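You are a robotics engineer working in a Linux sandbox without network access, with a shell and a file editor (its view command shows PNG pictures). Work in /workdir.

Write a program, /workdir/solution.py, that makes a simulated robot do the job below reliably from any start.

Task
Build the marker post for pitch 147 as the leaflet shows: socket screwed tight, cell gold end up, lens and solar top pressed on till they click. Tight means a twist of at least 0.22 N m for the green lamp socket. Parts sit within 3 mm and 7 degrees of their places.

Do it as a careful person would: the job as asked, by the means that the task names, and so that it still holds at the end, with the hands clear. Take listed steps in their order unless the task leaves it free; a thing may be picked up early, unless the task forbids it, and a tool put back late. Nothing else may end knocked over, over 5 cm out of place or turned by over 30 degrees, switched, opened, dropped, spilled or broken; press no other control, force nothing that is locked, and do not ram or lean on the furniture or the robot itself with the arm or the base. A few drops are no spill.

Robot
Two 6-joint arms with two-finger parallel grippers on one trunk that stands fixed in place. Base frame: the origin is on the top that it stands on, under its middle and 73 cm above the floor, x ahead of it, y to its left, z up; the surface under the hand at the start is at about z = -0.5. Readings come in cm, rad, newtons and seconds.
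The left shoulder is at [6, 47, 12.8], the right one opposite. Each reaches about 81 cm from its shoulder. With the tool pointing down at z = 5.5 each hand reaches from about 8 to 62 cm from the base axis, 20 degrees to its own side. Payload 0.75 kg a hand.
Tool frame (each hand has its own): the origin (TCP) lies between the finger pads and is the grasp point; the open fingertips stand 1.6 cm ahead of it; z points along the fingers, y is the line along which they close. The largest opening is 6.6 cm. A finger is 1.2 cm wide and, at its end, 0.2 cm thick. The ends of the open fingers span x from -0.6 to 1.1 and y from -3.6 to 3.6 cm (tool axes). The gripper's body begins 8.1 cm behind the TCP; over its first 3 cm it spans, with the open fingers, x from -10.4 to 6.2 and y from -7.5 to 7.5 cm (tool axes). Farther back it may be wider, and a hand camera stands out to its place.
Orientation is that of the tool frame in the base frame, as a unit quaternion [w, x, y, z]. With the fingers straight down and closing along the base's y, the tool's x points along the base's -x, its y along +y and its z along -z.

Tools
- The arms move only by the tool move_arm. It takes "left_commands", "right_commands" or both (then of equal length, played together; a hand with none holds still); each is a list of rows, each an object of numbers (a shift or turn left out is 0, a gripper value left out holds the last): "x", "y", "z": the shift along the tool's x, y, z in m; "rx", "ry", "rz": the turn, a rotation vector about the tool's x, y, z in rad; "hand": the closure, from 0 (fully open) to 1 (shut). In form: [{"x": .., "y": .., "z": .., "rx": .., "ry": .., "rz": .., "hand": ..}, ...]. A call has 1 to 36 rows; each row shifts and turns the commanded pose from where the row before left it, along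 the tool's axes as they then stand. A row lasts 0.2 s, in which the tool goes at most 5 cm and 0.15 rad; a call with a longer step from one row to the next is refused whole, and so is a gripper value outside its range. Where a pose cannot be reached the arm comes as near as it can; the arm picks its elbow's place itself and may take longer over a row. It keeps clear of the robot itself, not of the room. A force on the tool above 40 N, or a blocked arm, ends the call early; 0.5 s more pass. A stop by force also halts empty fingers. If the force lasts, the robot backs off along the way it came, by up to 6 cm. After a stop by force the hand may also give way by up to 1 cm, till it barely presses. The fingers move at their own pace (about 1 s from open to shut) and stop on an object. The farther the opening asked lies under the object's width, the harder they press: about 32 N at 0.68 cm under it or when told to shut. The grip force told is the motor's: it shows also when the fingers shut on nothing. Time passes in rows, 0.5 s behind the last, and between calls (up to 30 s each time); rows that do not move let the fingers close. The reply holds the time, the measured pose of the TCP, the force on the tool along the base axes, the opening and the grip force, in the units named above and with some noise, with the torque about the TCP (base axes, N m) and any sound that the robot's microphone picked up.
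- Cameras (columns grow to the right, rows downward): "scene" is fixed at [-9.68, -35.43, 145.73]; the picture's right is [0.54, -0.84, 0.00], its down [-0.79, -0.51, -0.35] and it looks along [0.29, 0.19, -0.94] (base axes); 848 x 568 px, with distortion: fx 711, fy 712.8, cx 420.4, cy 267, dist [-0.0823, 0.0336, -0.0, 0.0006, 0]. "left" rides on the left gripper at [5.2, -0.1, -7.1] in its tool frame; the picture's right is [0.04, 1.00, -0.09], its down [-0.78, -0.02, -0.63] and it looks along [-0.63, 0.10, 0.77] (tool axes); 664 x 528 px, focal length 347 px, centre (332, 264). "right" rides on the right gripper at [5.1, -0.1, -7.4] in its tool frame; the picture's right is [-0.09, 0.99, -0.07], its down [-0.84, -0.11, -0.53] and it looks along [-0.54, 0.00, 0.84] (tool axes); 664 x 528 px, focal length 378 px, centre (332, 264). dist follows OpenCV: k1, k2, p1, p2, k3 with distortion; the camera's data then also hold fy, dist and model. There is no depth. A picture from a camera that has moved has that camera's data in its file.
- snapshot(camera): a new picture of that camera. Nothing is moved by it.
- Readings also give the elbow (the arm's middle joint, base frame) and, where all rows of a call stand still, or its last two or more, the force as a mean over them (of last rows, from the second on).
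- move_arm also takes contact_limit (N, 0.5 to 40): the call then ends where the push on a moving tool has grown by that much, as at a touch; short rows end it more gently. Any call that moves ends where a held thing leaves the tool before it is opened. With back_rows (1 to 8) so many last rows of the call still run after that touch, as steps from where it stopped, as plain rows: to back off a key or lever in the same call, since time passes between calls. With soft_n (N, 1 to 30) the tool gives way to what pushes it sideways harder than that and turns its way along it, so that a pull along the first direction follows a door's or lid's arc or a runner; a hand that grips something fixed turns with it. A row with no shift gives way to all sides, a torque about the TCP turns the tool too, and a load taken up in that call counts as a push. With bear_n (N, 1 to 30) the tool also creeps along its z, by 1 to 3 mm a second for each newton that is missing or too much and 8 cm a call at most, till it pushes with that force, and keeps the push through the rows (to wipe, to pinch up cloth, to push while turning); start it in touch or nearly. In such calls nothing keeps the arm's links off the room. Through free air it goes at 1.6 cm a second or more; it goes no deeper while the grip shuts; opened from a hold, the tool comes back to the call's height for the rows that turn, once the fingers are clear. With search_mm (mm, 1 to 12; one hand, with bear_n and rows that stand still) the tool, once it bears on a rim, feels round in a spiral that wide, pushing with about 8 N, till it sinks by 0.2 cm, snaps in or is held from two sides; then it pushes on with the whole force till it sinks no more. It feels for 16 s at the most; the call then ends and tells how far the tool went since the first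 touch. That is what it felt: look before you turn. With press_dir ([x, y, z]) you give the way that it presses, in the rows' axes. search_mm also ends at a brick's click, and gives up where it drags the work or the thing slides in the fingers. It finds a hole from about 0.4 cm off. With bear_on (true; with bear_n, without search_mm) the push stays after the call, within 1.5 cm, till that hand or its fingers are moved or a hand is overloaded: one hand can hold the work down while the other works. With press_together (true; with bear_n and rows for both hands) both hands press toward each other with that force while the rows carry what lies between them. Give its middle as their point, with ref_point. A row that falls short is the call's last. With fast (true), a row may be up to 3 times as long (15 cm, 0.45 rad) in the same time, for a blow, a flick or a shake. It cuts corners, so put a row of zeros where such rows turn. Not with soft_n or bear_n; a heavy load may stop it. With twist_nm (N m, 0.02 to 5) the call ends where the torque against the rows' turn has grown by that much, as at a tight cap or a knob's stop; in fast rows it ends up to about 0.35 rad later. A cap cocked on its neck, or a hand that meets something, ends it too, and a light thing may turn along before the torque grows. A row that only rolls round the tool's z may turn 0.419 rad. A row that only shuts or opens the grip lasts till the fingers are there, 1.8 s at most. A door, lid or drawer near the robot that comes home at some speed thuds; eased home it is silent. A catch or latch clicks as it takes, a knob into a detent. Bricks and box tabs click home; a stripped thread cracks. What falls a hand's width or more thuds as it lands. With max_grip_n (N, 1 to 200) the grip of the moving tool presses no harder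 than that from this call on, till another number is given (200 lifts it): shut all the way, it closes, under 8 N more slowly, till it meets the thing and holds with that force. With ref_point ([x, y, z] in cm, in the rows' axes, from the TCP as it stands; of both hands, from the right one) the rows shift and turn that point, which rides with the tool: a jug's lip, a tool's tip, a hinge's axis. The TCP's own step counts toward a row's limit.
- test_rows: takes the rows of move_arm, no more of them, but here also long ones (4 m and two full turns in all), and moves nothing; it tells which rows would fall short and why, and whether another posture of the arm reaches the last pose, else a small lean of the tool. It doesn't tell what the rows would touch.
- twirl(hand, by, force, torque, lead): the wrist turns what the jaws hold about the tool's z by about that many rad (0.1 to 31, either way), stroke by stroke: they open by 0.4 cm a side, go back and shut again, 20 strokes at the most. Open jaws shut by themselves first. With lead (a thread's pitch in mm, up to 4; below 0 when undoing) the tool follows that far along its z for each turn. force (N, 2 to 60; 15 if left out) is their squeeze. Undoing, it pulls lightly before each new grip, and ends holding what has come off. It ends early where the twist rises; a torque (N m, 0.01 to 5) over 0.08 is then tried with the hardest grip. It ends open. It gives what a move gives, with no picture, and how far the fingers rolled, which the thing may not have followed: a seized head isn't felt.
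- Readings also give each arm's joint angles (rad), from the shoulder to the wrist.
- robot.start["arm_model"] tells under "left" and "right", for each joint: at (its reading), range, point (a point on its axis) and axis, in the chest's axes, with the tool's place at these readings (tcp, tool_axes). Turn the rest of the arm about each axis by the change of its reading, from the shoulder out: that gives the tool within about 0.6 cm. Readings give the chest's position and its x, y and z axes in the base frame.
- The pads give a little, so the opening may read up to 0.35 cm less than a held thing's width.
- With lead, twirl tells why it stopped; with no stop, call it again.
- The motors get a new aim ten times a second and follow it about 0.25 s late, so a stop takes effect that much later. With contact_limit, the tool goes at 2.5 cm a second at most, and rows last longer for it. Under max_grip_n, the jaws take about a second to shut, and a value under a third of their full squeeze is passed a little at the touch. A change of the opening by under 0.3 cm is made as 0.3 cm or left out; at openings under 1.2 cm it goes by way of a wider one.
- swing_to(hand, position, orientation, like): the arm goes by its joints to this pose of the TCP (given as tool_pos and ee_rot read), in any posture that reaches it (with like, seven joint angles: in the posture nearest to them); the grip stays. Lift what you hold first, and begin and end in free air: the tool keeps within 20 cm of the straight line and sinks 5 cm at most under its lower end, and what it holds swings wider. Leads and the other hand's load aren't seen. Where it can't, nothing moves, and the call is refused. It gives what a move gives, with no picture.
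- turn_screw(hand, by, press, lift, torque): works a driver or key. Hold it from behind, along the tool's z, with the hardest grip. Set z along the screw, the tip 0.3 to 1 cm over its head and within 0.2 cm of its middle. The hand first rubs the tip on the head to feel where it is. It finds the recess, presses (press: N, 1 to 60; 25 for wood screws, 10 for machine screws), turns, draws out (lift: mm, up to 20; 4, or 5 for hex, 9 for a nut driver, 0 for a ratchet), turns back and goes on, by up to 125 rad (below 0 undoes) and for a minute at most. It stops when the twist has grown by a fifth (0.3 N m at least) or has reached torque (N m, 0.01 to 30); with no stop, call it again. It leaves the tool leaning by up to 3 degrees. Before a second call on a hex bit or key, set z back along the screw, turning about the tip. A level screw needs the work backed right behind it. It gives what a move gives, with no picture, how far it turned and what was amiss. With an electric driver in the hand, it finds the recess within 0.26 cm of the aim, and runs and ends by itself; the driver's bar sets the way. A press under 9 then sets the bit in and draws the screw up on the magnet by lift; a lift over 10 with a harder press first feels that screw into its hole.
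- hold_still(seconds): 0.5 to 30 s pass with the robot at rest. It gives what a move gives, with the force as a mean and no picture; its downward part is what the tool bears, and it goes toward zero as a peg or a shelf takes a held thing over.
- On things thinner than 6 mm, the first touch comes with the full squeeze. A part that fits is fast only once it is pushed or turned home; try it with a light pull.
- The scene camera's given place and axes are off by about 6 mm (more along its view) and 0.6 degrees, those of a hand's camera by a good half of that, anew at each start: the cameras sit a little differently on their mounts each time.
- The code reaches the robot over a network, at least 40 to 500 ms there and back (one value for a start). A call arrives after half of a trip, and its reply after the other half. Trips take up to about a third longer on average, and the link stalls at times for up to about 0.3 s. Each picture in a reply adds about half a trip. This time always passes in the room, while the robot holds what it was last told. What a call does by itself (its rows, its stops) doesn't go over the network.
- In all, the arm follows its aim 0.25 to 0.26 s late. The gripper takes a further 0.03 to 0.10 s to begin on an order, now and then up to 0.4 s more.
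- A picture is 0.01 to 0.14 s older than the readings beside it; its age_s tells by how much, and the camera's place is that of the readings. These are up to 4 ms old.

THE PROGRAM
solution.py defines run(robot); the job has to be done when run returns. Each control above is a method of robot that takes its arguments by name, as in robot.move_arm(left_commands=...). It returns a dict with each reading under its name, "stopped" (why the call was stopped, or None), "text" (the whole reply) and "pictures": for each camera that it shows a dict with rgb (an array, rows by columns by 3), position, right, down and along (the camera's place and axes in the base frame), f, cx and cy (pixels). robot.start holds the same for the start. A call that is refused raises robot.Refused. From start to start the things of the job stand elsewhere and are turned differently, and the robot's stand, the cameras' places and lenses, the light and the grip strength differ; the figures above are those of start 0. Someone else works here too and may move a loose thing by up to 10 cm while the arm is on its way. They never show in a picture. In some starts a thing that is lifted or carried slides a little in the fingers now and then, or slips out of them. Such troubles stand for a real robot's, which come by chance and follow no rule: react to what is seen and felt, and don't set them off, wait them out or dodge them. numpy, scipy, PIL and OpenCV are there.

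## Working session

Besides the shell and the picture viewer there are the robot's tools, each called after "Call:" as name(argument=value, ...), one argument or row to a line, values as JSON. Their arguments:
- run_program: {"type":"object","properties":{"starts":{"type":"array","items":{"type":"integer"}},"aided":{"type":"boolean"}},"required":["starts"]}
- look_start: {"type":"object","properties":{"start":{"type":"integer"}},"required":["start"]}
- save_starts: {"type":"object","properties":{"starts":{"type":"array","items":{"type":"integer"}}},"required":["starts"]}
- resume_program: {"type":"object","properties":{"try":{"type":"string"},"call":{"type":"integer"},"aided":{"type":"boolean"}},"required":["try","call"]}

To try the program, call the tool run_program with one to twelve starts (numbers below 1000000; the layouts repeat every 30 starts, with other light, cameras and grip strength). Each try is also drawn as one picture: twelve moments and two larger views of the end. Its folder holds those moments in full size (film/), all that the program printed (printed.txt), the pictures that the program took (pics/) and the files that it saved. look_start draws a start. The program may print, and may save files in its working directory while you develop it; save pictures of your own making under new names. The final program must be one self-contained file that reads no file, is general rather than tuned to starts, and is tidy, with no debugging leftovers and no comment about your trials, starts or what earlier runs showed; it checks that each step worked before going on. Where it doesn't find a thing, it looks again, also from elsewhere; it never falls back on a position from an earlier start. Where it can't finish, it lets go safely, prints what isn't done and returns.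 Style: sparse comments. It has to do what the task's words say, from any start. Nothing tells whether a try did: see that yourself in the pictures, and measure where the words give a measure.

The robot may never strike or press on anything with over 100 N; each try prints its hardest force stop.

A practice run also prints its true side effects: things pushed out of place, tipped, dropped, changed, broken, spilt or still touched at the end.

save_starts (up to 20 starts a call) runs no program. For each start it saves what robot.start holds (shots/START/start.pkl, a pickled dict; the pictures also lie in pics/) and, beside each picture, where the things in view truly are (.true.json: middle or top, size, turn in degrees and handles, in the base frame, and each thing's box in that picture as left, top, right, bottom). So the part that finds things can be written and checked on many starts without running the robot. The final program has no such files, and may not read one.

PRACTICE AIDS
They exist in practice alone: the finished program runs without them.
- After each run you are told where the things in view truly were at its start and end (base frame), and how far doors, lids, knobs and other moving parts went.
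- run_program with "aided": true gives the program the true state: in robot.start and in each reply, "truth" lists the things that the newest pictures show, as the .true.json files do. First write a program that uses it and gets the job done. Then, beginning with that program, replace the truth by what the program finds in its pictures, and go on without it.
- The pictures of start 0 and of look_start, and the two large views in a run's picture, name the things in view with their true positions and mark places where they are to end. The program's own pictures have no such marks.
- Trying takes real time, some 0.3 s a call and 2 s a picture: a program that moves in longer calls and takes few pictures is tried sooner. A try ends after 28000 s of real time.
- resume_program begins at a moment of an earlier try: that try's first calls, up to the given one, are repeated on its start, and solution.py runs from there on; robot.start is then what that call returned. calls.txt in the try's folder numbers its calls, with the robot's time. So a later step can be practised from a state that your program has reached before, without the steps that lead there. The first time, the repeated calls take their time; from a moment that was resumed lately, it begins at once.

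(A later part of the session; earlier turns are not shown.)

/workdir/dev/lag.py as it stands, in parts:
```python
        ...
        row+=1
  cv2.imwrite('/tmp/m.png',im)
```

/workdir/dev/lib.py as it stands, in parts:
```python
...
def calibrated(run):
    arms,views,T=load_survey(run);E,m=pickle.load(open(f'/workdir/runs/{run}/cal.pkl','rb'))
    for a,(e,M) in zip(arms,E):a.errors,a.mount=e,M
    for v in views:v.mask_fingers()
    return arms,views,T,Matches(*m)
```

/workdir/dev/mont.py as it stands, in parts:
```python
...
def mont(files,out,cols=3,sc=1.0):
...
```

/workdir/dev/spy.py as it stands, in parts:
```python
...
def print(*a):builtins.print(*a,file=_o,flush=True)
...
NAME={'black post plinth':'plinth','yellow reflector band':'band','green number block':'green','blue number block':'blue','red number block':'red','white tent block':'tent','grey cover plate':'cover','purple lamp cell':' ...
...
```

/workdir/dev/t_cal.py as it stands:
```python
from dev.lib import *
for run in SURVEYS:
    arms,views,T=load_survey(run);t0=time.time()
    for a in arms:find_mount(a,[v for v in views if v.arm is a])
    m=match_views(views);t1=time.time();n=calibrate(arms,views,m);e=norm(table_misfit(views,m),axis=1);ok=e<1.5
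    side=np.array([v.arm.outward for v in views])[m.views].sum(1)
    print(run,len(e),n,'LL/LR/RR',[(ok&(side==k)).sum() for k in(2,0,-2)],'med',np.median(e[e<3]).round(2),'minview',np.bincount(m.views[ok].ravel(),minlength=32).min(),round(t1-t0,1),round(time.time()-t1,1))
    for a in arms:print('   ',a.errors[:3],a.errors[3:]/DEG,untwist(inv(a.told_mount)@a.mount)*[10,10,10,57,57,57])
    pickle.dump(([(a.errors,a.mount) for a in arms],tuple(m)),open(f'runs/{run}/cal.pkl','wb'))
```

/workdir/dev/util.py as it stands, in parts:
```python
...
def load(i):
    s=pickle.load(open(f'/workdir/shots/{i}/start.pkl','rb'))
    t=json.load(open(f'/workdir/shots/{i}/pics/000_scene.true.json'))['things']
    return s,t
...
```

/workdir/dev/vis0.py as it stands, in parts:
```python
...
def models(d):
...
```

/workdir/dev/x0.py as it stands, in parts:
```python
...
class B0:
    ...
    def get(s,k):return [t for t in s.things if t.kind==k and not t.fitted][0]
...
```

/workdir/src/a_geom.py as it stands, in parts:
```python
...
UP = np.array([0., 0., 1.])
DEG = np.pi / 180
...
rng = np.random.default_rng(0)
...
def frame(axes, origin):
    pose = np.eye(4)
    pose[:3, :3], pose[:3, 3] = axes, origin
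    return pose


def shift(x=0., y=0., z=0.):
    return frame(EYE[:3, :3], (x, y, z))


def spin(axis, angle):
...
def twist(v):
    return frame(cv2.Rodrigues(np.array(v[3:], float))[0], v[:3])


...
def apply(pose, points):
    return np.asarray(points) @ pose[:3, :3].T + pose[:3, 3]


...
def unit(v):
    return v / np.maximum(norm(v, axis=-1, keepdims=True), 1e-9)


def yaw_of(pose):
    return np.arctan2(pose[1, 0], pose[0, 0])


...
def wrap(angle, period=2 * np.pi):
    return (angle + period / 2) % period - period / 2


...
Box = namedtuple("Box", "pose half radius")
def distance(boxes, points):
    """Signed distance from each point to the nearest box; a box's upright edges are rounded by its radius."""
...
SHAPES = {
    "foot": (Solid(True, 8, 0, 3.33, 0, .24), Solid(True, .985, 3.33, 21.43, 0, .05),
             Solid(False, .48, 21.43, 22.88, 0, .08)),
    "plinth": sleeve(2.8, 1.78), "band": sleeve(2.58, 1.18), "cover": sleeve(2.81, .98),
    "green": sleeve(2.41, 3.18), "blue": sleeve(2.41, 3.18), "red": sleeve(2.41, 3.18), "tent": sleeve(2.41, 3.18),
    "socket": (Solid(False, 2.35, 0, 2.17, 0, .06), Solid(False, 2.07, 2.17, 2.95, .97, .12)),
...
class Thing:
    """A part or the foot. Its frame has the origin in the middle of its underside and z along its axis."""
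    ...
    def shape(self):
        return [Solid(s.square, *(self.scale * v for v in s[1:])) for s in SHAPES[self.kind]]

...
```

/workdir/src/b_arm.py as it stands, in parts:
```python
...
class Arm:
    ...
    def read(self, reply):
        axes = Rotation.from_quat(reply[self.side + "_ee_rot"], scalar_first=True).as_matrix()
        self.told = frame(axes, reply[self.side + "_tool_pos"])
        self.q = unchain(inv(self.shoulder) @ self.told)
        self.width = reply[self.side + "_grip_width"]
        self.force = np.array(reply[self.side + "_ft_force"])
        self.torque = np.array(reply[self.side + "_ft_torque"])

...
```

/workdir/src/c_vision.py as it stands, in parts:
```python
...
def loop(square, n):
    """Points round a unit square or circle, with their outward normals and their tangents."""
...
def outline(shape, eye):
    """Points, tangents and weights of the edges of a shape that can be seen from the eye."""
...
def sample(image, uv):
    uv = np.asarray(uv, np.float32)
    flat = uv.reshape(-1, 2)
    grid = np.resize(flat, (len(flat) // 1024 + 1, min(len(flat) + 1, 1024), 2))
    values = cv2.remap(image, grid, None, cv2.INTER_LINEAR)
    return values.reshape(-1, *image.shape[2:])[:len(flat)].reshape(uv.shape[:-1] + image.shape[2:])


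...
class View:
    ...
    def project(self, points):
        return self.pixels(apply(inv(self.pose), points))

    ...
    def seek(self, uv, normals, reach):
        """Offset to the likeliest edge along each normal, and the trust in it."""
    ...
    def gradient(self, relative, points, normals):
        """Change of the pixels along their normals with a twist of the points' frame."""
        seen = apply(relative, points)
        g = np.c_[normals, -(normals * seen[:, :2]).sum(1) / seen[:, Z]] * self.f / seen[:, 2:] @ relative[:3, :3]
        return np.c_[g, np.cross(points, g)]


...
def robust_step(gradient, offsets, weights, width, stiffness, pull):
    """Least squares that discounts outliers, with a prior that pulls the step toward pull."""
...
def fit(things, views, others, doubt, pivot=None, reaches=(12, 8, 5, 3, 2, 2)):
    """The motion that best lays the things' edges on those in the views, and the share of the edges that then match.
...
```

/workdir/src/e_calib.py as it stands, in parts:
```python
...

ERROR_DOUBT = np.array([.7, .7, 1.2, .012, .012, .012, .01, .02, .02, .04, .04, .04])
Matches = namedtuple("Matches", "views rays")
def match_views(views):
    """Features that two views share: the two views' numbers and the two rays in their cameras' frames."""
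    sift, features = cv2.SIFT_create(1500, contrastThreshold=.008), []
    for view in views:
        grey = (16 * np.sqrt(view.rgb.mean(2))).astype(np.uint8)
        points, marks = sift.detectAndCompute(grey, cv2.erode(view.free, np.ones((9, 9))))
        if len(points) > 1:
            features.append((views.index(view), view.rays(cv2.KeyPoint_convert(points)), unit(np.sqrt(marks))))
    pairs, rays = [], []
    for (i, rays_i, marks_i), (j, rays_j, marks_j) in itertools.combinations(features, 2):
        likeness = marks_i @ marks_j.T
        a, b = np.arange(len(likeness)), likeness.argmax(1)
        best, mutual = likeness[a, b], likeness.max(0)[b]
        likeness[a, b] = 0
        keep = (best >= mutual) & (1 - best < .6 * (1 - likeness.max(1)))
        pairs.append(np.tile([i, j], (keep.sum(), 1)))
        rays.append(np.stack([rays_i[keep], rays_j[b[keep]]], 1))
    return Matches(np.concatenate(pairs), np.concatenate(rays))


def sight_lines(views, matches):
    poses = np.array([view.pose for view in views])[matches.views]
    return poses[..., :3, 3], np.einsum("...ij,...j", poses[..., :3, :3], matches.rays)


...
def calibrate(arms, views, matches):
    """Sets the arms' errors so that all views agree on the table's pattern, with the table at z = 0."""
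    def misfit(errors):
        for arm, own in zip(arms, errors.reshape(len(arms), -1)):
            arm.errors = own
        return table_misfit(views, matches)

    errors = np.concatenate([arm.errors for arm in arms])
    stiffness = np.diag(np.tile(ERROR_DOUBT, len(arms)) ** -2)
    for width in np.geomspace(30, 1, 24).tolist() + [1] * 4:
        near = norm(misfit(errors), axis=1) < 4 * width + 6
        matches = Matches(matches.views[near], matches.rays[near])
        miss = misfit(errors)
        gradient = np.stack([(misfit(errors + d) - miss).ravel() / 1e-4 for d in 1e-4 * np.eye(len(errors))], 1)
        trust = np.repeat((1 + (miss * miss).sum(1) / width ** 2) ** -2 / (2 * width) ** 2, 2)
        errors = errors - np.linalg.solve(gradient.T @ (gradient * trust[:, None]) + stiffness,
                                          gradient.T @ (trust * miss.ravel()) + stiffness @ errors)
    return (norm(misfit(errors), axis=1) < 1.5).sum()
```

```bash
cd /workdir && python3 - <<'EOF'
p='/workdir/src/e_calib.py';s=open(p).read()
s=s.replace("ERROR_DOUBT = np.array([.7, .7, 1.2, .012, .012, .012, .01, .02, .02, .04, .04, .04])",
"ERROR_DOUBT = np.r_[.7, .7, 1.2, [.012] * 3, .01, .02, .02, [.04] * 3, [.02] * 3, [.004] * 3]")
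s=s.replace('''        for arm, own in zip(arms, errors.reshape(len(arms), -1)):
            arm.errors = own
''','''        for arm, mount, own in zip(arms, mounts, errors.reshape(len(arms), -1)):
            arm.errors, arm.mount = own[:12], twist(own[12:]) @ mount
''')
s=s.replace("    errors = np.concatenate([arm.errors for arm in arms])\n","    mounts, errors = [arm.mount for arm in arms], np.zeros(len(arms) * len(ERROR_DOUBT))\n")
s=s.replace("contrastThreshold=.008)","contrastThreshold=.008, enable_precise_upscale=True)")
s=s.replace("Sets the arms' errors so","Sets the arms' errors and camera mounts so")
open(p,'w').write(s)
EOF
sed -i 's/^    for a in arms:print.*$//' dev/t_cal.py; python3 dev/t_cal.py | sed 's/np.int64//g'
cat > src/f_find.py <<'EOF'
# ---------------------------------------------------------------- finding things

class Chart:
    """The views laid over each other on a plane and on layers parallel to it."""

    def __init__(self, views, plane, half, cell=.15):
        self.views, self.cell = views, cell
        self.corner = plane @ shift(-half[X], -half[Y])
        self.size = int(2 * half[X] / cell), int(2 * half[Y] / cell)
        self.layers = {}

    def warps(self, height=0.):
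        """Each view's picture on the layer, with a weight that falls with the distance."""
        columns, rows = (np.arange(n, dtype=np.float32) * self.cell for n in self.size)
        for view in self.views:
            relative = inv(view.pose) @ self.corner @ shift(z=height)
            x, y, z = inv(relative)[:3, 3].tolist()
            lens = [[view.f, 0, view.centre[X]], [0, view.f, view.centre[Y]], [0, 0, 1]]
            to_view = lens @ relative[:3, [X, Y, 3]] * [self.cell, self.cell, 1]
            rgb, free = (cv2.warpPerspective(image, to_view, self.size, flags=cv2.WARP_INVERSE_MAP | cv2.INTER_LINEAR)
                         for image in (view.rgb, view.free))
            ahead = np.add.outer(rows * relative[Z, Y], columns * relative[Z, X]) > 2 - relative[Z, 3]
            away = np.add.outer((rows - y) ** 2, (columns - x) ** 2) + z * z
            if (free * ahead).any():
                yield rgb, free * ahead * max(z, 0) / np.sqrt(away) / (1 + (away / 45 ** 2) ** 2)

    def layer(self, height):
        """The mean direction of edges on the layer, as a vector of twice their angle."""
        if height not in self.layers:
            total = np.zeros((3,) + self.size[::-1], np.float32)
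            for rgb, weight in self.warps(height):
                image = cv2.GaussianBlur(cv2.LUT(rgb, np.log(np.arange(30, 286, dtype=np.float32))), (3, 3), .6)
                gx, gy = cv2.Sobel(image, -1, 1, 0, scale=1 / 8), cv2.Sobel(image, -1, 0, 1, scale=1 / 8)
                xx, xy, yy = (cv2.transform(g, np.ones((1, 3))) for g in (gx * gx, gx * gy, gy * gy))
                gain = weight / (xx + yy + .06 ** 2)
                total += [(xx - yy) * gain, 2 * xy * gain, weight]
            self.layers[height] = total[:2] / (total[2] + .15)
        return self.layers[height]

    def likeness(self, model):
        """How well the model, seen from above, matches at each place."""
        points, tangents, _ = outline(model.shape, apply(inv(model.pose), 300 * UP))
        points, tangents = apply(model.pose, points), tangents @ model.pose[:3, :3].T
        use = (abs(tangents[:, Z]) < .6) & (points[:, Z] < 8)
        points, angle = points[use], 2 * np.arctan2(tangents[use, X], -tangents[use, Y])
        heights = np.round(points[:, Z] * 4) / 4
        r = int(abs(points[:, :2]).max() / self.cell) + 2
        across, down = (np.maximum(1 - abs(points[:, axis, None] / self.cell - np.arange(-r, r + 1)), 0)
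                        for axis in (X, Y))
        return sum(cv2.filter2D(edges, -1, (down.T * part * (heights == height)) @ across / len(points))
                   for height in set(heights) for edges, part in zip(self.layer(height), (np.cos(angle), np.sin(angle))))

    def search(self, models, count):
        """The best matches of any of the models, which stand at the origin, as (likeness, thing)."""
        best, which = np.zeros(self.size[::-1], np.float32), np.zeros(self.size[::-1], int)
        for i, model in enumerate(models):
            likeness = self.likeness(model)
            which[likeness > best] = i
            best = np.maximum(best, likeness)
        found = []
        for _ in range(count):
            row, column = divmod(int(best.argmax()), self.size[X])
            model = models[which[row, column]]
            pose = self.corner @ shift(column * self.cell, row * self.cell) @ model.pose
            found.append((best[row, column], Thing(model.kind, pose, model.scale)))
            cv2.circle(best, (column, row), int(2.5 / self.cell), -1, -1)
        return found


def fit_foot(foot, views):
    """Fits the foot's place and its scale, which all parts share."""
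    for reach in (8, 5, 3, 2, 2):
        change, share = fit([foot], views, [], [.5, .5, .002, 1e-4, 1e-4, .05], reaches=(reach, reach))
        foot.pose, found = change @ foot.pose, []
        for view in views:
            points, uv, normals, _ = view.edges(foot, foot.pose)
            if len(points):
                growth = (view.gradient(inv(view.pose) @ foot.pose, points, normals)[:, :3] * points).sum(1)
                found.append((growth[:, None], *view.seek(uv, normals, reach)))
        if found:
            step, _ = robust_step(*map(np.concatenate, zip(*found)), .3 * reach + .4, np.eye(1) * 1e3, np.zeros(1))
            foot.scale *= 1 + step[0]
    return share


def colour_of(thing, views):
    """The median colours of a thing's upper face and of its side."""
    s = thing.shape[0]
    ring, normal, _ = loop(s.square, 6)
    upper = thing.pose[Z, Z] > -.5
    face = ring * (s.r + s.hole) / 2 + UP * upper * thing.height, UP * (1 if upper else -1)
    side = np.vstack([ring * s.r + UP * (s.z0 + k * (s.z1 - s.z0)) for k in (.3, .7)]), np.tile(normal, (2, 1))
    colours = []
    for points, normals in (face, side):
        seen = [np.zeros((0, 3))]
        for view in views:
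            rays = apply(inv(thing.pose), view.pose[:3, 3]) - points
            uv = view.project(apply(thing.pose, points))
            clear = ((unit(rays) * normals).sum(1) > .4) & (norm(rays, axis=1) < 75) & (sample(view.free, uv) > 0)
            seen.append(sample(view.rgb, uv)[clear])
        seen = np.vstack(seen)
        colours.append(np.median(seen, 0) if len(seen) > 5 else np.full(3, np.nan))
    return np.array(colours)


EOF
cat > dev/t_det.py <<'EOF'
from dev.lib import *
R=[]
for run in SURVEYS[int(sys.argv[1])::2]:
    arms,views,T,m=calibrated(run);t0=time.time()
    c=Chart(views,shift(30,0),(35,50),.4)
    F=c.search([Thing('foot',spin(Z,a*DEG),s) for a in range(0,90,3) for s in np.arange(.88,1.13,.03)],3)
    sh=[fit_foot(f,views) for s,f in F];foot=F[0][1];tf=[x for x in T if 'foot' in x['name']][0]
    print(run,'foot',np.array([s for s,f in F]),np.array(sh),foot.middle-tf['centre'],round(wrap(yaw_of(foot.pose)/DEG-tf['yaw'],90),1),round(foot.height,2),tf['size'],round(time.time()-t0,1));t0=time.time()
    c=Chart(views,shift(28,0),(44,74));line=''
    for k in('plinth','band','cover','tent','socket','cell','ring','lens','top'):
        ks=('green','blue','red','tent') if k=='tent' else (k,);line+=' | '+k
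        for s,t in c.search([Thing(k,spin(Z,a*DEG),foot.scale) for a in (range(0,90,6) if SHAPES[k][0].square else [0])],len(ks)+3):
            x=min(T,key=lambda x:norm((t.middle-x['centre'])[:2]));nm=NAME.get(x['name']) if norm((t.middle-x['centre'])[:2])<1.8 else '-'
            ch,sh=fit([t],[v for v in views if norm(v.pose[:3,3]-t.middle)<65],[foot],[.3,.3,.02,1e-4,1e-4,.1 if t.square else 1e-4],reaches=(3,2,2));t.pose=ch@t.pose
            R.append((run,k,nm,s,sh,colour_of(t,views)));line+=' %s%d/%d'%('*' if nm in ks else nm[:2],s*100,sh*100)
    print(line,round(time.time()-t0,1))
pickle.dump(R,open('/tmp/det%s.pkl'%sys.argv[1],'wb'))
EOF
export OMP_NUM_THREADS=1 OPENBLAS_NUM_THREADS=1; (python3 dev/t_det.py 0 > /tmp/o0 2>&1 &  python3 dev/t_det.py 1 > /tmp/o1 2>&1; wait); cat /tmp/o0 /tmp/o1
```

```text
016_start18 31549 12301 LL/LR/RR [(3614), (4019), (4668)] med 0.47 minview 77 3.2 3.0
017_start0 29727 8998 LL/LR/RR [(2663), (1889), (4446)] med 0.64 minview 54 2.7 3.0
017_start1 24009 7279 LL/LR/RR [(1912), (1414), (3953)] med 0.57 minview 63 3.1 2.5
017_start4 24968 6895 LL/LR/RR [(2255), (2351), (2289)] med 0.47 minview 63 2.9 2.7
017_start7 26482 8965 LL/LR/RR [(3728), (1940), (3297)] med 0.63 minview 151 3.3 3.0
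017_start8 23151 6943 LL/LR/RR [(4852), (622), (1469)] med 0.46 minview 88 3.2 2.6
017_start11 32042 12096 LL/LR/RR [(3529), (4303), (4264)] med 0.63 minview 62 3.8 3.3
017_start16 26798 8534 LL/LR/RR [(4453), (2184), (1897)] med 0.51 minview 146 2.8 2.9
017_start17 23111 7633 LL/LR/RR [(1341), (1647), (4645)] med 0.73 minview 42 3.2 2.8
017_start22 26508 8460 LL/LR/RR [(1649), (2514), (4297)] med 0.51 minview 32 3.2 2.8
017_start23 31606 8896 LL/LR/RR [(3321), (2415), (3160)] med 0.53 minview 124 2.7 3.1
017_start27 22807 5743 LL/LR/RR [(743), (1313), (3687)] med 0.52 minview 29 2.8 2.5
017_start29 24222 7299 LL/LR/RR [(4575), (1246), (1478)] med 0.58 minview 70 3.0 2.6
016_start18 foot [0.8 0.4 0.4] [0.55 0.2  0.21] [-0.02 -0.29  0.12] -0.4 22.04 [15.5, 15.5, 22.1] 15.7
 | plinth *58/58 ba45/22 co45/34 ba41/18 | band *68/59 *68/58 co45/28 pl35/24 | cover ba62/30 ba61/31 *57/57 pl37/30 | tent *66/65 *58/65 *57/67 *57/63 co29/18 pl25/22 -22/23 | socket *61/51 to51/32 ri34/18 re31/16 | cell *63/56 -30/20 -25/26 -23/27 | ring *75/67 ba40/17 ba34/17 to27/35 | lens *48/50 to30/25 so25/17 bl21/16 | top *62/55 so40/23 ba35/16 ba33/18 29.4
017_start1 foot [0.64 0.39 0.35] [0.48 0.18 0.19] [-0.47 -0.42  0.22] -1.1 23.23 [16.3, 16.3, 23.2] 15.8
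 | plinth *59/64 ba53/18 ba43/21 co33/21 | band *72/59 *66/56 co51/31 pl29/20 | cover ba65/24 *64/58 ba58/29 pl31/26 | tent *64/61 *60/66 *54/65 *53/60 ba34/19 ba26/29 -21/19 | socket *54/54 to49/27 bl31/15 ri28/18 | cell *60/50 -34/17 -31/18 -25/18 | ring *65/59 ba38/12 ba31/17 to29/28 | lens *32/34 ba24/11 bl22/13 to19/20 | top *63/50 ba36/13 ri32/20 ba32/19 29.0
017_start7 foot [0.82 0.4  0.39] [0.51 0.19 0.2 ] [-0.38 -0.55  0.44] -0.8 21.3 [15.0, 15.0, 21.3] 16.1
 | plinth *57/59 ba50/27 ba39/22 co38/21 | band *72/57 *63/58 co54/35 pl35/24 | cover *66/56 ba62/35 ba58/33 pl42/34 | tent *63/64 *60/64 *53/64 *51/67 ba34/23 so26/21 pl24/16 | socket *64/50 to52/34 bl34/16 te29/15 | cell *45/51 -33/20 -24/27 -23/16 | ring *72/65 ba37/19 so32/22 -28/15 | lens *48/46 so38/21 to25/24 bl22/11 | top *61/48 so49/24 ba35/18 ba34/17 26.8
017_start11 foot [0.72 0.39 0.38] [0.43 0.19 0.18] [0.35 0.23 0.77] 1.0 23.93 [16.9, 16.9, 24.0] 14.4
 | plinth *52/49 ba48/23 ba43/19 co42/24 | band *67/55 *64/46 co53/33 bl35/24 | cover *69/57 ba55/25 ba55/27 pl36/28 | tent *63/60 *54/60 *53/57 *48/45 ba30/15 ba23/20 to23/24 | socket *56/46 to52/38 ri29/19 te28/12 | cell *52/44 -34/18 -25/27 -22/18 | ring *64/64 ba34/17 to31/31 ba31/14 | lens *40/39 to28/26 -25/16 so22/16 | top *59/38 so41/22 ri30/20 ba30/17 23.7
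017_start17 foot [0.73 0.4  0.38] [0.48 0.18 0.21] [-0.58 -0.4   0.11] -0.3 21.62 [15.2, 15.2, 21.6] 15.8
 | plinth *57/61 ba44/22 co40/26 ba36/23 | band *65/58 *59/60 co55/35 pl33/24 | cover *63/57 ba58/32 ba54/36 pl39/31 | tent *57/62 *56/57 *55/57 *54/57 ba28/23 -22/14 co22/18 | socket *50/51 to49/35 ri37/16 gr31/18 | cell *52/52 -31/22 -22/23 -21/19 | ring *74/61 ba36/16 to29/29 -28/15 | lens *41/41 to20/20 bl20/16 gr19/14 | top *59/51 ba38/19 ri36/20 ba34/18 31.5
017_start23 foot [0.8  0.42 0.39] [0.51 0.22 0.19] [ 0.21 -0.18  0.34] -0.8 21.06 [14.8, 14.8, 21.1] 17.8
 | plinth *61/61 ba44/23 ba44/25 re32/22 | band *69/59 *67/55 co45/35 pl43/26 | cover ba62/31 ba62/29 *57/56 pl46/33 | tent *64/60 *59/60 *54/63 *54/61 ba29/18 pl26/19 ba23/20 | socket *59/52 to42/30 re40/17 te34/15 | cell *59/56 -35/20 -23/16 ri22/21 | ring *72/62 ba37/17 ba35/16 pl30/20 | lens *40/44 so24/16 re23/16 ba20/12 | top *52/45 so43/22 ba36/15 ba35/16 33.3
017_start29 foot [0.77 0.41 0.37] [0.47 0.18 0.22] [ 0.07 -0.3   0.34] -0.3 22.5 [15.8, 15.8, 22.5] 15.0
 | plinth *54/69 ba54/21 ba50/21 co34/24 | band *71/60 *69/59 co45/34 te40/30 | cover ba67/31 ba64/28 *57/58 te35/17 | tent *65/69 *57/62 *49/65 *48/68 ba29/20 ba26/27 to23/20 | socket *66/54 to49/30 re31/17 ri30/18 | cell *66/55 -33/21 -25/24 -25/25 | ring *76/64 ba41/17 ba36/16 to31/30 | lens *37/35 to33/23 te25/14 so23/16 | top *59/50 so50/25 ba37/16 ba35/17 25.0
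017_start0 foot [0.74 0.4  0.38] [0.45 0.21 0.22] [-0.49  0.21  0.52] -0.1 21.03 [14.8, 14.8, 21.0] 17.2
 | plinth *56/61 ba47/19 ba47/23 co29/30 | band *71/57 *64/46 co45/36 pl34/24 | cover ba63/30 ba60/23 *56/54 pl37/31 | tent *55/60 *52/61 *51/65 *45/58 ba34/24 so30/21 ba27/19 | socket *67/45 to45/32 ri34/18 re32/18 | cell *60/51 -32/22 -26/19 so24/23 | ring *72/60 ba40/15 ba36/15 so35/21 | lens so40/19 *39/40 ba21/13 ri20/13 | top *56/50 so50/21 ba35/15 ri35/23 27.8
017_start4 foot [0.8  0.41 0.4 ] [0.5  0.18 0.2 ] [ 0.21 -0.01  0.69] 0.1 23.76 [16.7, 16.7, 23.8] 16.9
 | plinth *62/62 ba60/20 co47/27 ba46/25 | band *76/60 *66/56 co58/34 pl38/23 | cover *70/63 ba67/29 ba60/33 pl43/32 | tent *63/62 *56/62 *56/60 *52/65 ba34/19 ba33/16 to24/21 | socket *65/50 to56/32 re34/15 ba33/16 | cell *72/55 -31/20 -23/18 -22/22 | ring *66/70 ba43/15 ba35/14 to34/32 | lens *40/42 so28/16 to26/18 ba22/11 | top *65/54 so45/25 ba41/18 ba37/14 32.1
017_start8 foot [0.81 0.38 0.37] [0.42 0.16 0.16] [ 0.25 -0.29  0.33] -0.1 22.86 [16.1, 16.1, 22.9] 16.0
 | plinth *62/60 ba46/18 ba34/20 bl32/18 | band *70/55 *62/54 pl40/25 co40/32 | cover ba66/29 ba55/31 *55/57 pl42/32 | tent *61/62 *59/61 *59/60 *47/55 ba26/17 so22/14 ba22/18 | socket *61/45 to52/28 re33/16 bl32/14 | cell *57/51 so27/18 -23/26 -22/22 | ring *70/63 ba37/15 so32/21 to29/29 | lens *34/39 so33/17 to23/20 bl21/12 | top *63/48 so45/26 ri38/21 ba35/14 30.7
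017_start16 foot [0.77 0.45 0.39] [0.48 0.18 0.21] [0.16 0.1  0.52] 0.1 23.02 [16.2, 16.2, 23.1] 14.8
 | plinth *63/65 ba43/23 ba39/21 co33/27 | band *69/63 *65/60 co48/35 pl40/22 | cover *63/59 ba60/32 ba60/32 pl40/30 | tent *63/65 *59/68 *57/65 *53/66 pl24/16 ba23/20 so22/21 | socket *60/51 to52/32 bl29/17 ri29/23 | cell *67/53 -29/19 -26/17 so19/16 | ring *62/70 ba36/15 ba32/16 to30/34 | lens *32/41 so27/18 to27/21 bl21/14 | top *65/56 so39/22 ri37/24 ba35/17 26.5
017_start22 foot [0.81 0.41 0.4 ] [0.52 0.18 0.24] [-0.12  0.19  0.74] 0.5 22.87 [16.1, 16.1, 22.9] 14.8
 | plinth *66/62 ba51/23 co49/28 ba48/25 | band *74/64 *69/63 co65/35 pl49/27 | cover *75/63 ba65/31 ba63/31 pl49/32 | tent *62/68 *61/65 *58/66 *54/64 ba32/21 pl30/20 co28/19 | socket *58/51 to58/36 bl37/18 re33/17 | cell *72/58 -33/21 -26/21 -25/27 | ring *71/68 to39/37 ba37/17 ba37/17 | lens *49/52 to39/25 so26/18 ba23/13 | top *60/52 so39/22 ri37/20 ba36/16 30.9
017_start27 foot [0.77 0.41 0.41] [0.46 0.21 0.16] [ 0.49 -0.01 -0.01] -0.1 21.17 [14.9, 14.9, 21.2] 17.0
 | plinth *57/58 ba51/24 ba49/23 te41/24 | band *73/58 *67/61 co50/37 te41/25 | cover ba64/31 *60/63 ba59/29 pl37/25 | tent *67/64 *60/63 *57/58 *53/64 ba40/22 ba28/22 so22/18 | socket *60/50 to47/31 te38/15 ri38/16 | cell *56/47 -27/18 te27/19 ri23/18 | ring *80/69 ba41/17 ba37/18 te27/15 | lens *33/36 so27/16 te26/14 ba24/13 | top *59/47 so43/23 ba37/19 ba35/16 28.3
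```

```bash
cd /workdir && cat > /tmp/t3.py <<'EOF'
from dev.lib import *
R=pickle.load(open('/tmp/det0.pkl','rb'))+pickle.load(open('/tmp/det1.pkl','rb'))
for k in SHAPES:
    C=np.array([r[5] for r in R if r[2]==k and (r[1]==k or r[1]=='tent' and k in('red','green','blue'))])
    if len(C):print(k,len(C),'top',np.nanmin(C[:,0],0),np.nanmedian(C[:,0],0),np.nanmax(C[:,0],0),'side',np.nanmin(C[:,1],0),np.nanmedian(C[:,1],0),np.nanmax(C[:,1],0))
from scipy.spatial import KDTree
ims=[]
for run in SURVEYS[:12]:
    arms,views,T,m=calibrated(run);eyes,rays=sight_lines(views,m)
    n=np.cross(rays[:,0],rays[:,1]);d=eyes[:,1]-eyes[:,0];s=norm(n,axis=1)
    t=np.stack([(np.cross(d,rays[:,1-k])*n).sum(1)/s**2 for k in(0,1)],1);P=eyes+rays*t[...,None];ok=(norm(P[:,0]-P[:,1],axis=1)<.2)&(s>.2)&(t.min(1)>8)&(t.max(1)<100);P=P[ok].mean(1);P=P[P[:,2]>2]
    P=P[KDTree(P).query(P,4)[0][:,-1]<.6]
    im=np.zeros((400,520,3),np.uint8)
    for p in P:cv2.circle(im,(int(260-p[1]*3),int(330-p[0]*3)),1,(int(255-p[2]*8),int(p[2]*8),255*int(p[2]>29)),-1)
    for x in T:
        p=x['centre'];cv2.circle(im,(int(260-p[1]*3),int(330-p[0]*3)),8,(255,255,255),1)
    cv2.putText(im,run,(0,390),0,.6,(255,255,255));ims.append(im)
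mont(ims,'/tmp/m.png',3)
EOF
python3 /tmp/t3.py
```

```text
plinth 13 top [41. 39. 39.] [53. 50. 50.] [77.  76.  73.5] side [26.  20.5 14.5] [33. 27. 21.] [36. 32. 25.]
band 26 top [170. 160.  31.] [233.25 201.25  61.  ] [254.  229.   93.5] side [97.5 57.   6. ] [120.  91.  22.] [165. 116.  34.]
cover 13 top [ 97. 107.  97.] [147. 145. 141.] [180. 181. 188.] side [34. 28. 24.] [76. 70. 61.] [107.   92.   82.5]
green 13 top [ 59. 116.  68.] [ 76. 151.  79.] [ 93. 165.  98.] side [37. 49. 19.] [53. 84. 43.] [76. 99. 61.]
blue 13 top [ 57.  92. 140.] [ 67. 108. 173.] [ 87.  136.  208.5] side [40. 51. 60.] [51. 68. 90.] [ 68.  80. 107.]
red 13 top [140.  59.  43.] [197.  68.  60.] [224.  89.  89.] side [57. 23.  9.] [104.   39.   27.5] [121.5  47.5  36.5]
tent 13 top [144. 155. 137.] [238. 230. 228.] [254.  254.  248.5] side [98.  89.5 72.5] [122.  110.  102.5] [153.5 149.5 137.5]
socket 13 top [49. 67. 47.] [67. 88. 72.] [ 92. 113.  92.] side [25. 27. 14.] [29.  30.5 19.5] [37. 38. 25.]
cell 13 top [185. 158.  70.] [218. 174. 101.] [239. 215. 131.] side [59.5 36.  60. ] [80. 46. 83.] [ 96.  56. 109.]
ring 13 top [210. 216. 187.] [239. 232. 221.] [254.  252.  247.5] side [61.  55.5 38. ] [119. 108.  83.] [165. 154. 118.]
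lens 13 top [116. 112. 100.] [155.  142.5 124. ] [193. 184. 148.] side [92. 82. 66.] [128.  119.  104.5] [159.  148.  118.5]
top 13 top [39. 49. 78.] [ 53.   59.  100.5] [ 67.5  78.  131. ] side [17.  14.   9.5] [36. 29. 23.] [40. 33. 27.]
```

View /tmp/m.png

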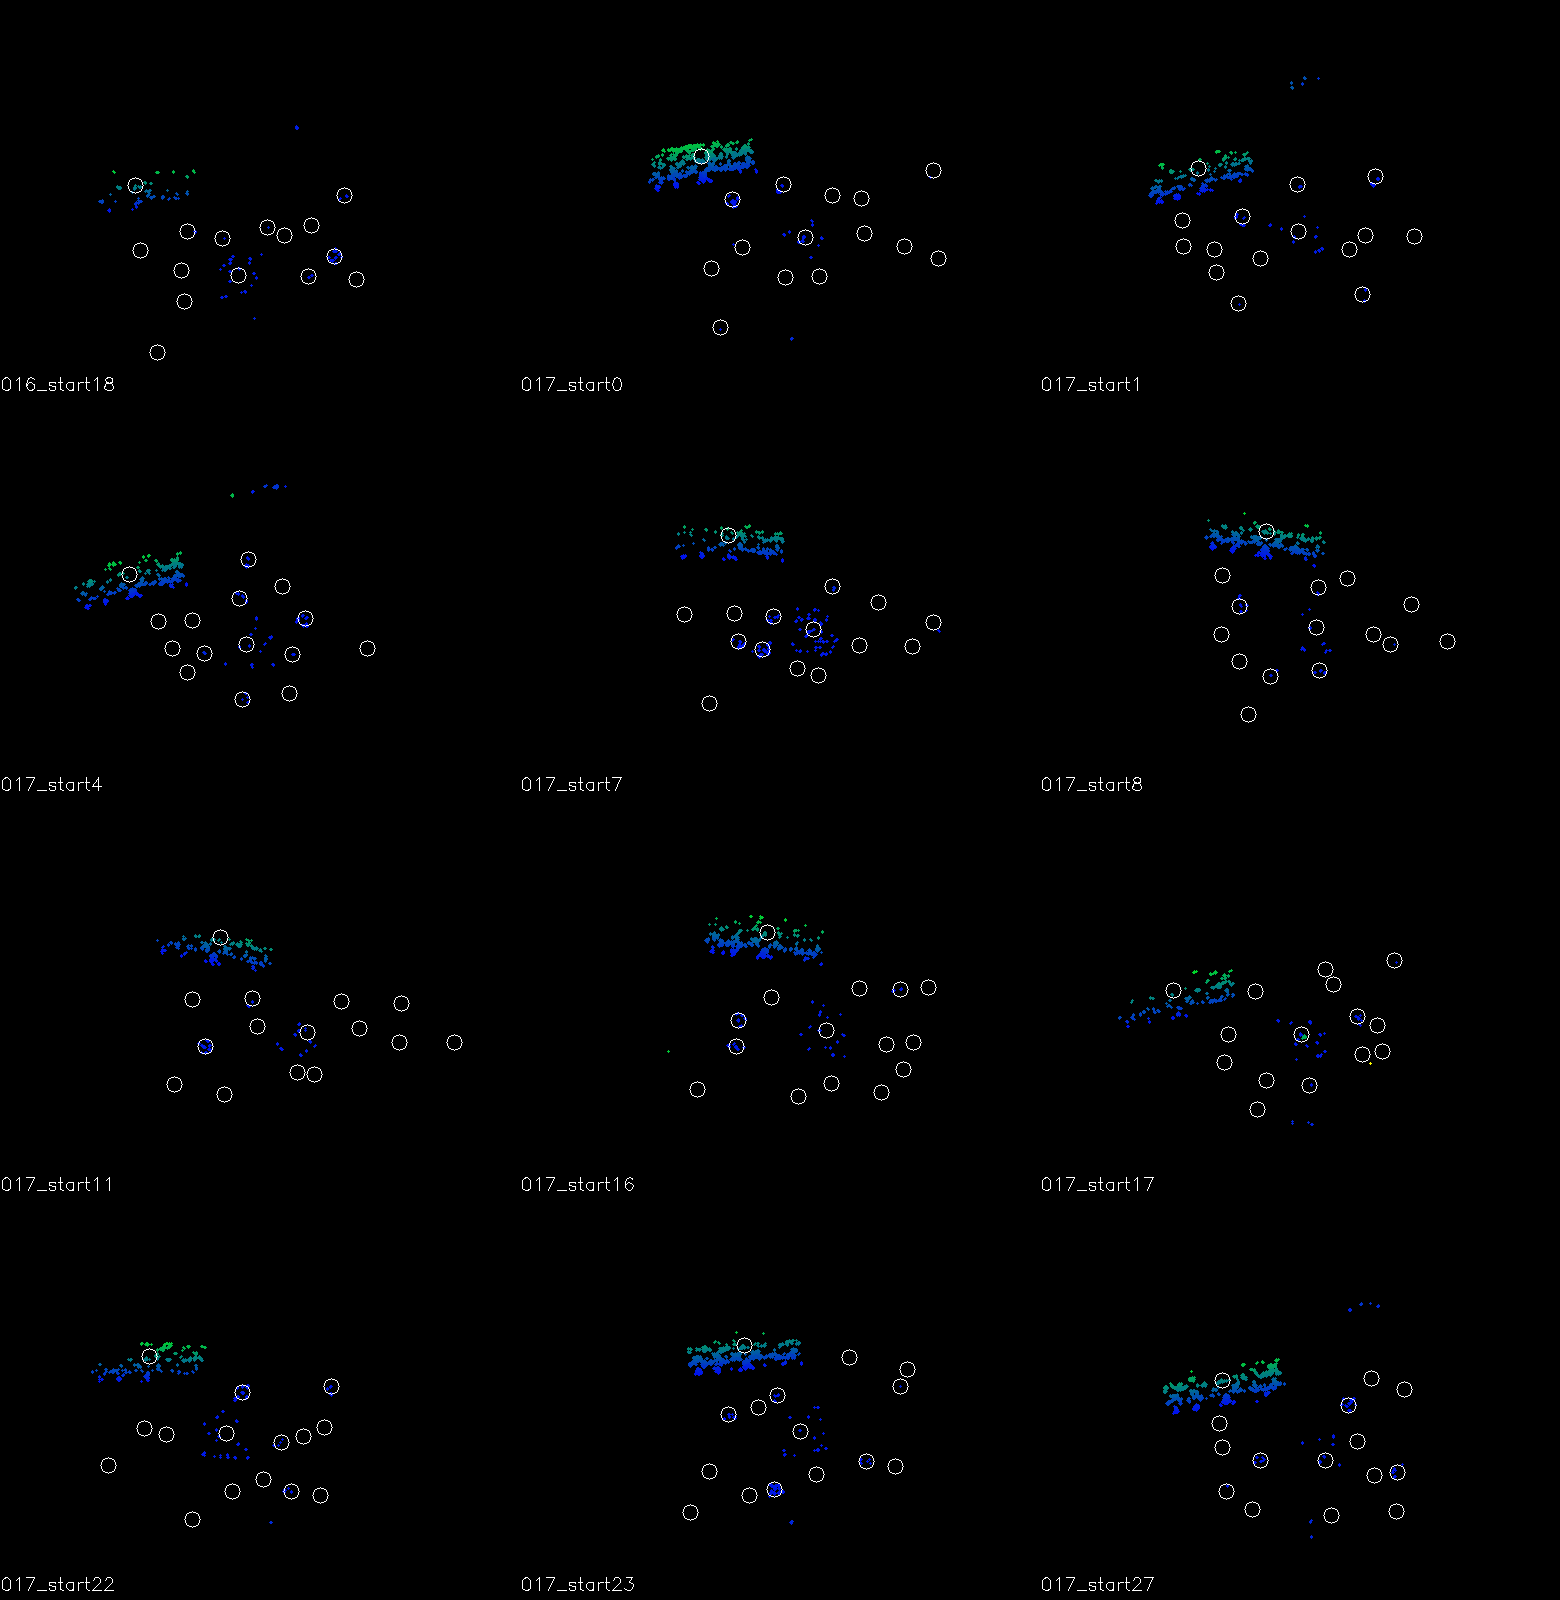

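```bash
cd /workdir && python3 - <<'EOF'
p='/workdir/src/f_find.py';s=open(p).read()
s=s.replace('''    def layer(self, height):
''','''    def mosaic(self):
        total = np.full(self.size[::-1] + (4,), 1e-9)
        for rgb, weight in self.warps():
            total += np.dstack([rgb, weight > 0]) * weight[..., None] ** 2
        return (total[..., :3] / total[..., 3:]).astype(np.float32)

    def layer(self, height):
''')
s+='''def raised_points(views, matches):
    """The matched features that stand well above the table."""
    eyes, rays = sight_lines(views, matches)
    across = np.cross(rays[:, 0], rays[:, 1])
    reach = np.einsum("nki,ni->nk", np.cross(np.diff(eyes, axis=1), rays[:, ::-1]), across)
    reach /= (across * across).sum(1, keepdims=True) + 1e-9
    points = eyes + rays * reach[..., None]
    good = (norm(points[:, 0] - points[:, 1], axis=1) < .25) & (norm(across, axis=1) > .15) & (reach.min(1) > 8)
    return points[good & (abs(points[:, 0, Z] - 20) < 15) & (reach.max(1) < 100)].mean(1)


def leaflet_plane(points):
    """The slanted plane with the most features: x to the reader's right, y up the page. None if there is none."""
    best = points[:0]
    for a, b, c in points[rng.integers(len(points), size=(400, 3))] if len(points) else ():
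        normal = unit(np.cross(b - a, c - a))
        on = points[(abs((points - a) @ normal) < .4) & (norm(points - a, axis=1) < 45)]
        if .3 < abs(normal[Z]) < .8 and len(on) > len(best):
            best = on
    if len(best) < 60:
        return None
    normal = np.linalg.eigh(np.cov(best.T))[1][:, 0]
    normal *= np.sign(normal[Z])
    right = unit(np.cross(UP, normal))
    return frame(np.c_[right, np.cross(normal, right), normal], best.mean(0))


def find_page(plane, views):
    """The white sheet on the plane: its box and its picture, upright and with the paper at 1."""
    chart = Chart(views, plane, (45, 30), .1)
    image = chart.mosaic()
    image /= np.percentile(image[240:360, 350:550], 70, axis=(0, 1))
    paper = cv2.morphologyEx((image.min(2) > .8).astype(np.uint8), cv2.MORPH_CLOSE, np.ones((9, 9)))
    paper[:max(int(-chart.corner[Z, 3] / plane[Z, Y] / chart.cell), 0)] = 0
    stats = cv2.connectedComponentsWithStats(cv2.morphologyEx(paper, cv2.MORPH_OPEN, np.ones((5, 5))))[2][1:]
    x, y, w, h, _ = max(stats, key=lambda s: s[cv2.CC_STAT_AREA], default=(0, 0, 1, 1, 0))
    pose = chart.corner @ shift((x + w / 2) * chart.cell, (y + h / 2) * chart.cell)
    return Box(pose, np.array([w, h, 0]) * chart.cell / 2, 0), image[y:y + h, x:x + w][::-1]


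def read_order(page):
    """The number blocks' colours in steps 4, 5 and 6, which end the page's first row of six. None if unclear."""
    rows, columns, _ = page.shape
    order = []
    for step in (3, 4, 5):
        panel = page[int(.1 * rows):int(.38 * rows), columns * step // 6:columns * (step + 1) // 6].reshape(-1, 3)
        low, mid, high = np.sort(panel, 1).T
        vivid = (low < .62 * high) & (high - mid > .35 * (high - low)) & (high - low > .15)
        counts = np.bincount(panel[vivid].argmax(1), minlength=3)
        DEBUG.append(counts)
        if counts.max() > 2 * np.median(counts) + 50:
            order.append(("red", "green", "blue")[counts.argmax()])
    return order if len(set(order)) == 3 else None


'''
open(p,'w').write(s)
EOF
cat > /tmp/t4.py <<'EOF'
from dev.lib import *
import dev.lib as L
ims=[];ims2=[]
for run in SURVEYS:
    L.DEBUG=[]
    arms,views,T,m=calibrated(run);P=leaflet_plane(raised_points(views,m));box,page=find_page(P,views);x=[x for x in T if 'leaf' in x['name']][0]
    print(run,box.half*2,x['size'],apply(box.pose,[0,box.half[1],0])-x['centre'],apply(box.pose,[0,-box.half[1],0])-x['centre'],read_order(page),*L.DEBUG)
    ims.append(np.clip(page[...,::-1]*220,0,255).astype(np.uint8))
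    if len(ims2)<6:ims2.append(np.rot90(Chart(views,shift(35,0),(55,80),.3).mosaic().astype(np.uint8)[::-1,:,::-1]))
mont(ims,'/tmp/m.png',4,.75);mont(ims2,'/tmp/m2.png',3)
EOF
python3 /tmp/t4.py
```

```text
016_start18 [42.1 29.7  0. ] [41.5, 19.0, 26.2] [ 5.67 -0.11 13.34] [ -9.17  -0.93 -12.37] ['green', 'blue', 'red'] [  9 248   0] [  9   0 392] [485   0   0]
017_start0 [39.3 28.1  0. ] [39.2, 18.0, 24.8] [ 4.5   1.17 12.91] [ -9.35  -1.2  -11.42] ['green', 'blue', 'red'] [ 5 80  0] [  5   0 251] [424   0   0]
017_start1 [38.8 27.7  0. ] [38.8, 17.8, 24.5] [ 4.72  0.46 12.59] [ -8.77  -2.61 -11.41] ['green', 'blue', 'red'] [  3 117   0] [  3   0 215] [347   0   0]
017_start4 [40.  28.6  0. ] [39.8, 18.2, 25.1] [ 5.21  1.04 13.49] [ -8.59  -1.99 -11.37] ['green', 'blue', 'red'] [  0 108   0] [  3   0 223] [450   0   0]
017_start7 [39.1 27.9  0. ] [38.9, 17.9, 24.6] [ 5.02 -1.14 12.75] [ -9.02  -0.45 -11.35] ['green', 'blue', 'red'] [  1 117   0] [  1   0 216] [386   0   0]
017_start8 [43.7 31.2  0. ] [43.7, 20.0, 27.6] [ 5.95 -1.25 14.23] [ -9.43   1.07 -12.82] None [ 0 44  0] [  0   0 204] [352   0   0]
017_start11 [43.  30.7  0. ] [42.8, 19.6, 27.1] [ 5.41 -0.63 14.23] [ -9.58   2.67 -12.36] ['green', 'blue', 'red'] [  6 195   0] [  7   0 222] [405   0   0]
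017_start16 [43.1 30.9  0. ] [43.0, 19.7, 27.2] [ 5.77 -0.56 14.3 ] [ -9.73   1.24 -12.37] ['red', 'blue', 'green'] [443   0   0] [  6   0 223] [ 6 89  0]
017_start17 [43.2 31.   0. ] [43.0, 19.7, 27.2] [ 5.26  0.51 13.88] [ -9.87  -2.32 -13.02] ['red', 'blue', 'green'] [526   0   0] [ 55   0 404] [  9 351   0]
017_start22 [40.4 28.9  0. ] [40.3, 18.5, 25.5] [ 4.99  0.14 13.64] [ -9.37   0.25 -11.44] ['green', 'blue', 'red'] [  6 247   0] [  7   0 348] [441   0   0]
017_start23 [40.5 28.9  0. ] [40.4, 18.5, 25.5] [ 5.4  -0.03 13.18] [ -8.99  -1.29 -11.86] ['green', 'blue', 'red'] [ 0 84  0] [  0   0 161] [376   0   0]
017_start27 [42.4 30.4  0. ] [42.2, 19.4, 26.7] [ 5.98  0.77 13.5 ] [ -9.02  -1.66 -12.83] ['green', 'blue', 'red'] [  8 169   0] [  5   0 325] [417   0   0]
017_start29 [40.2 28.7  0. ] [40.1, 18.4, 25.3] [ 5.42 -1.19 13.03] [ -8.84   0.4  -11.83] None [ 0 20  0] [  0   0 165] [387   0   0]
```

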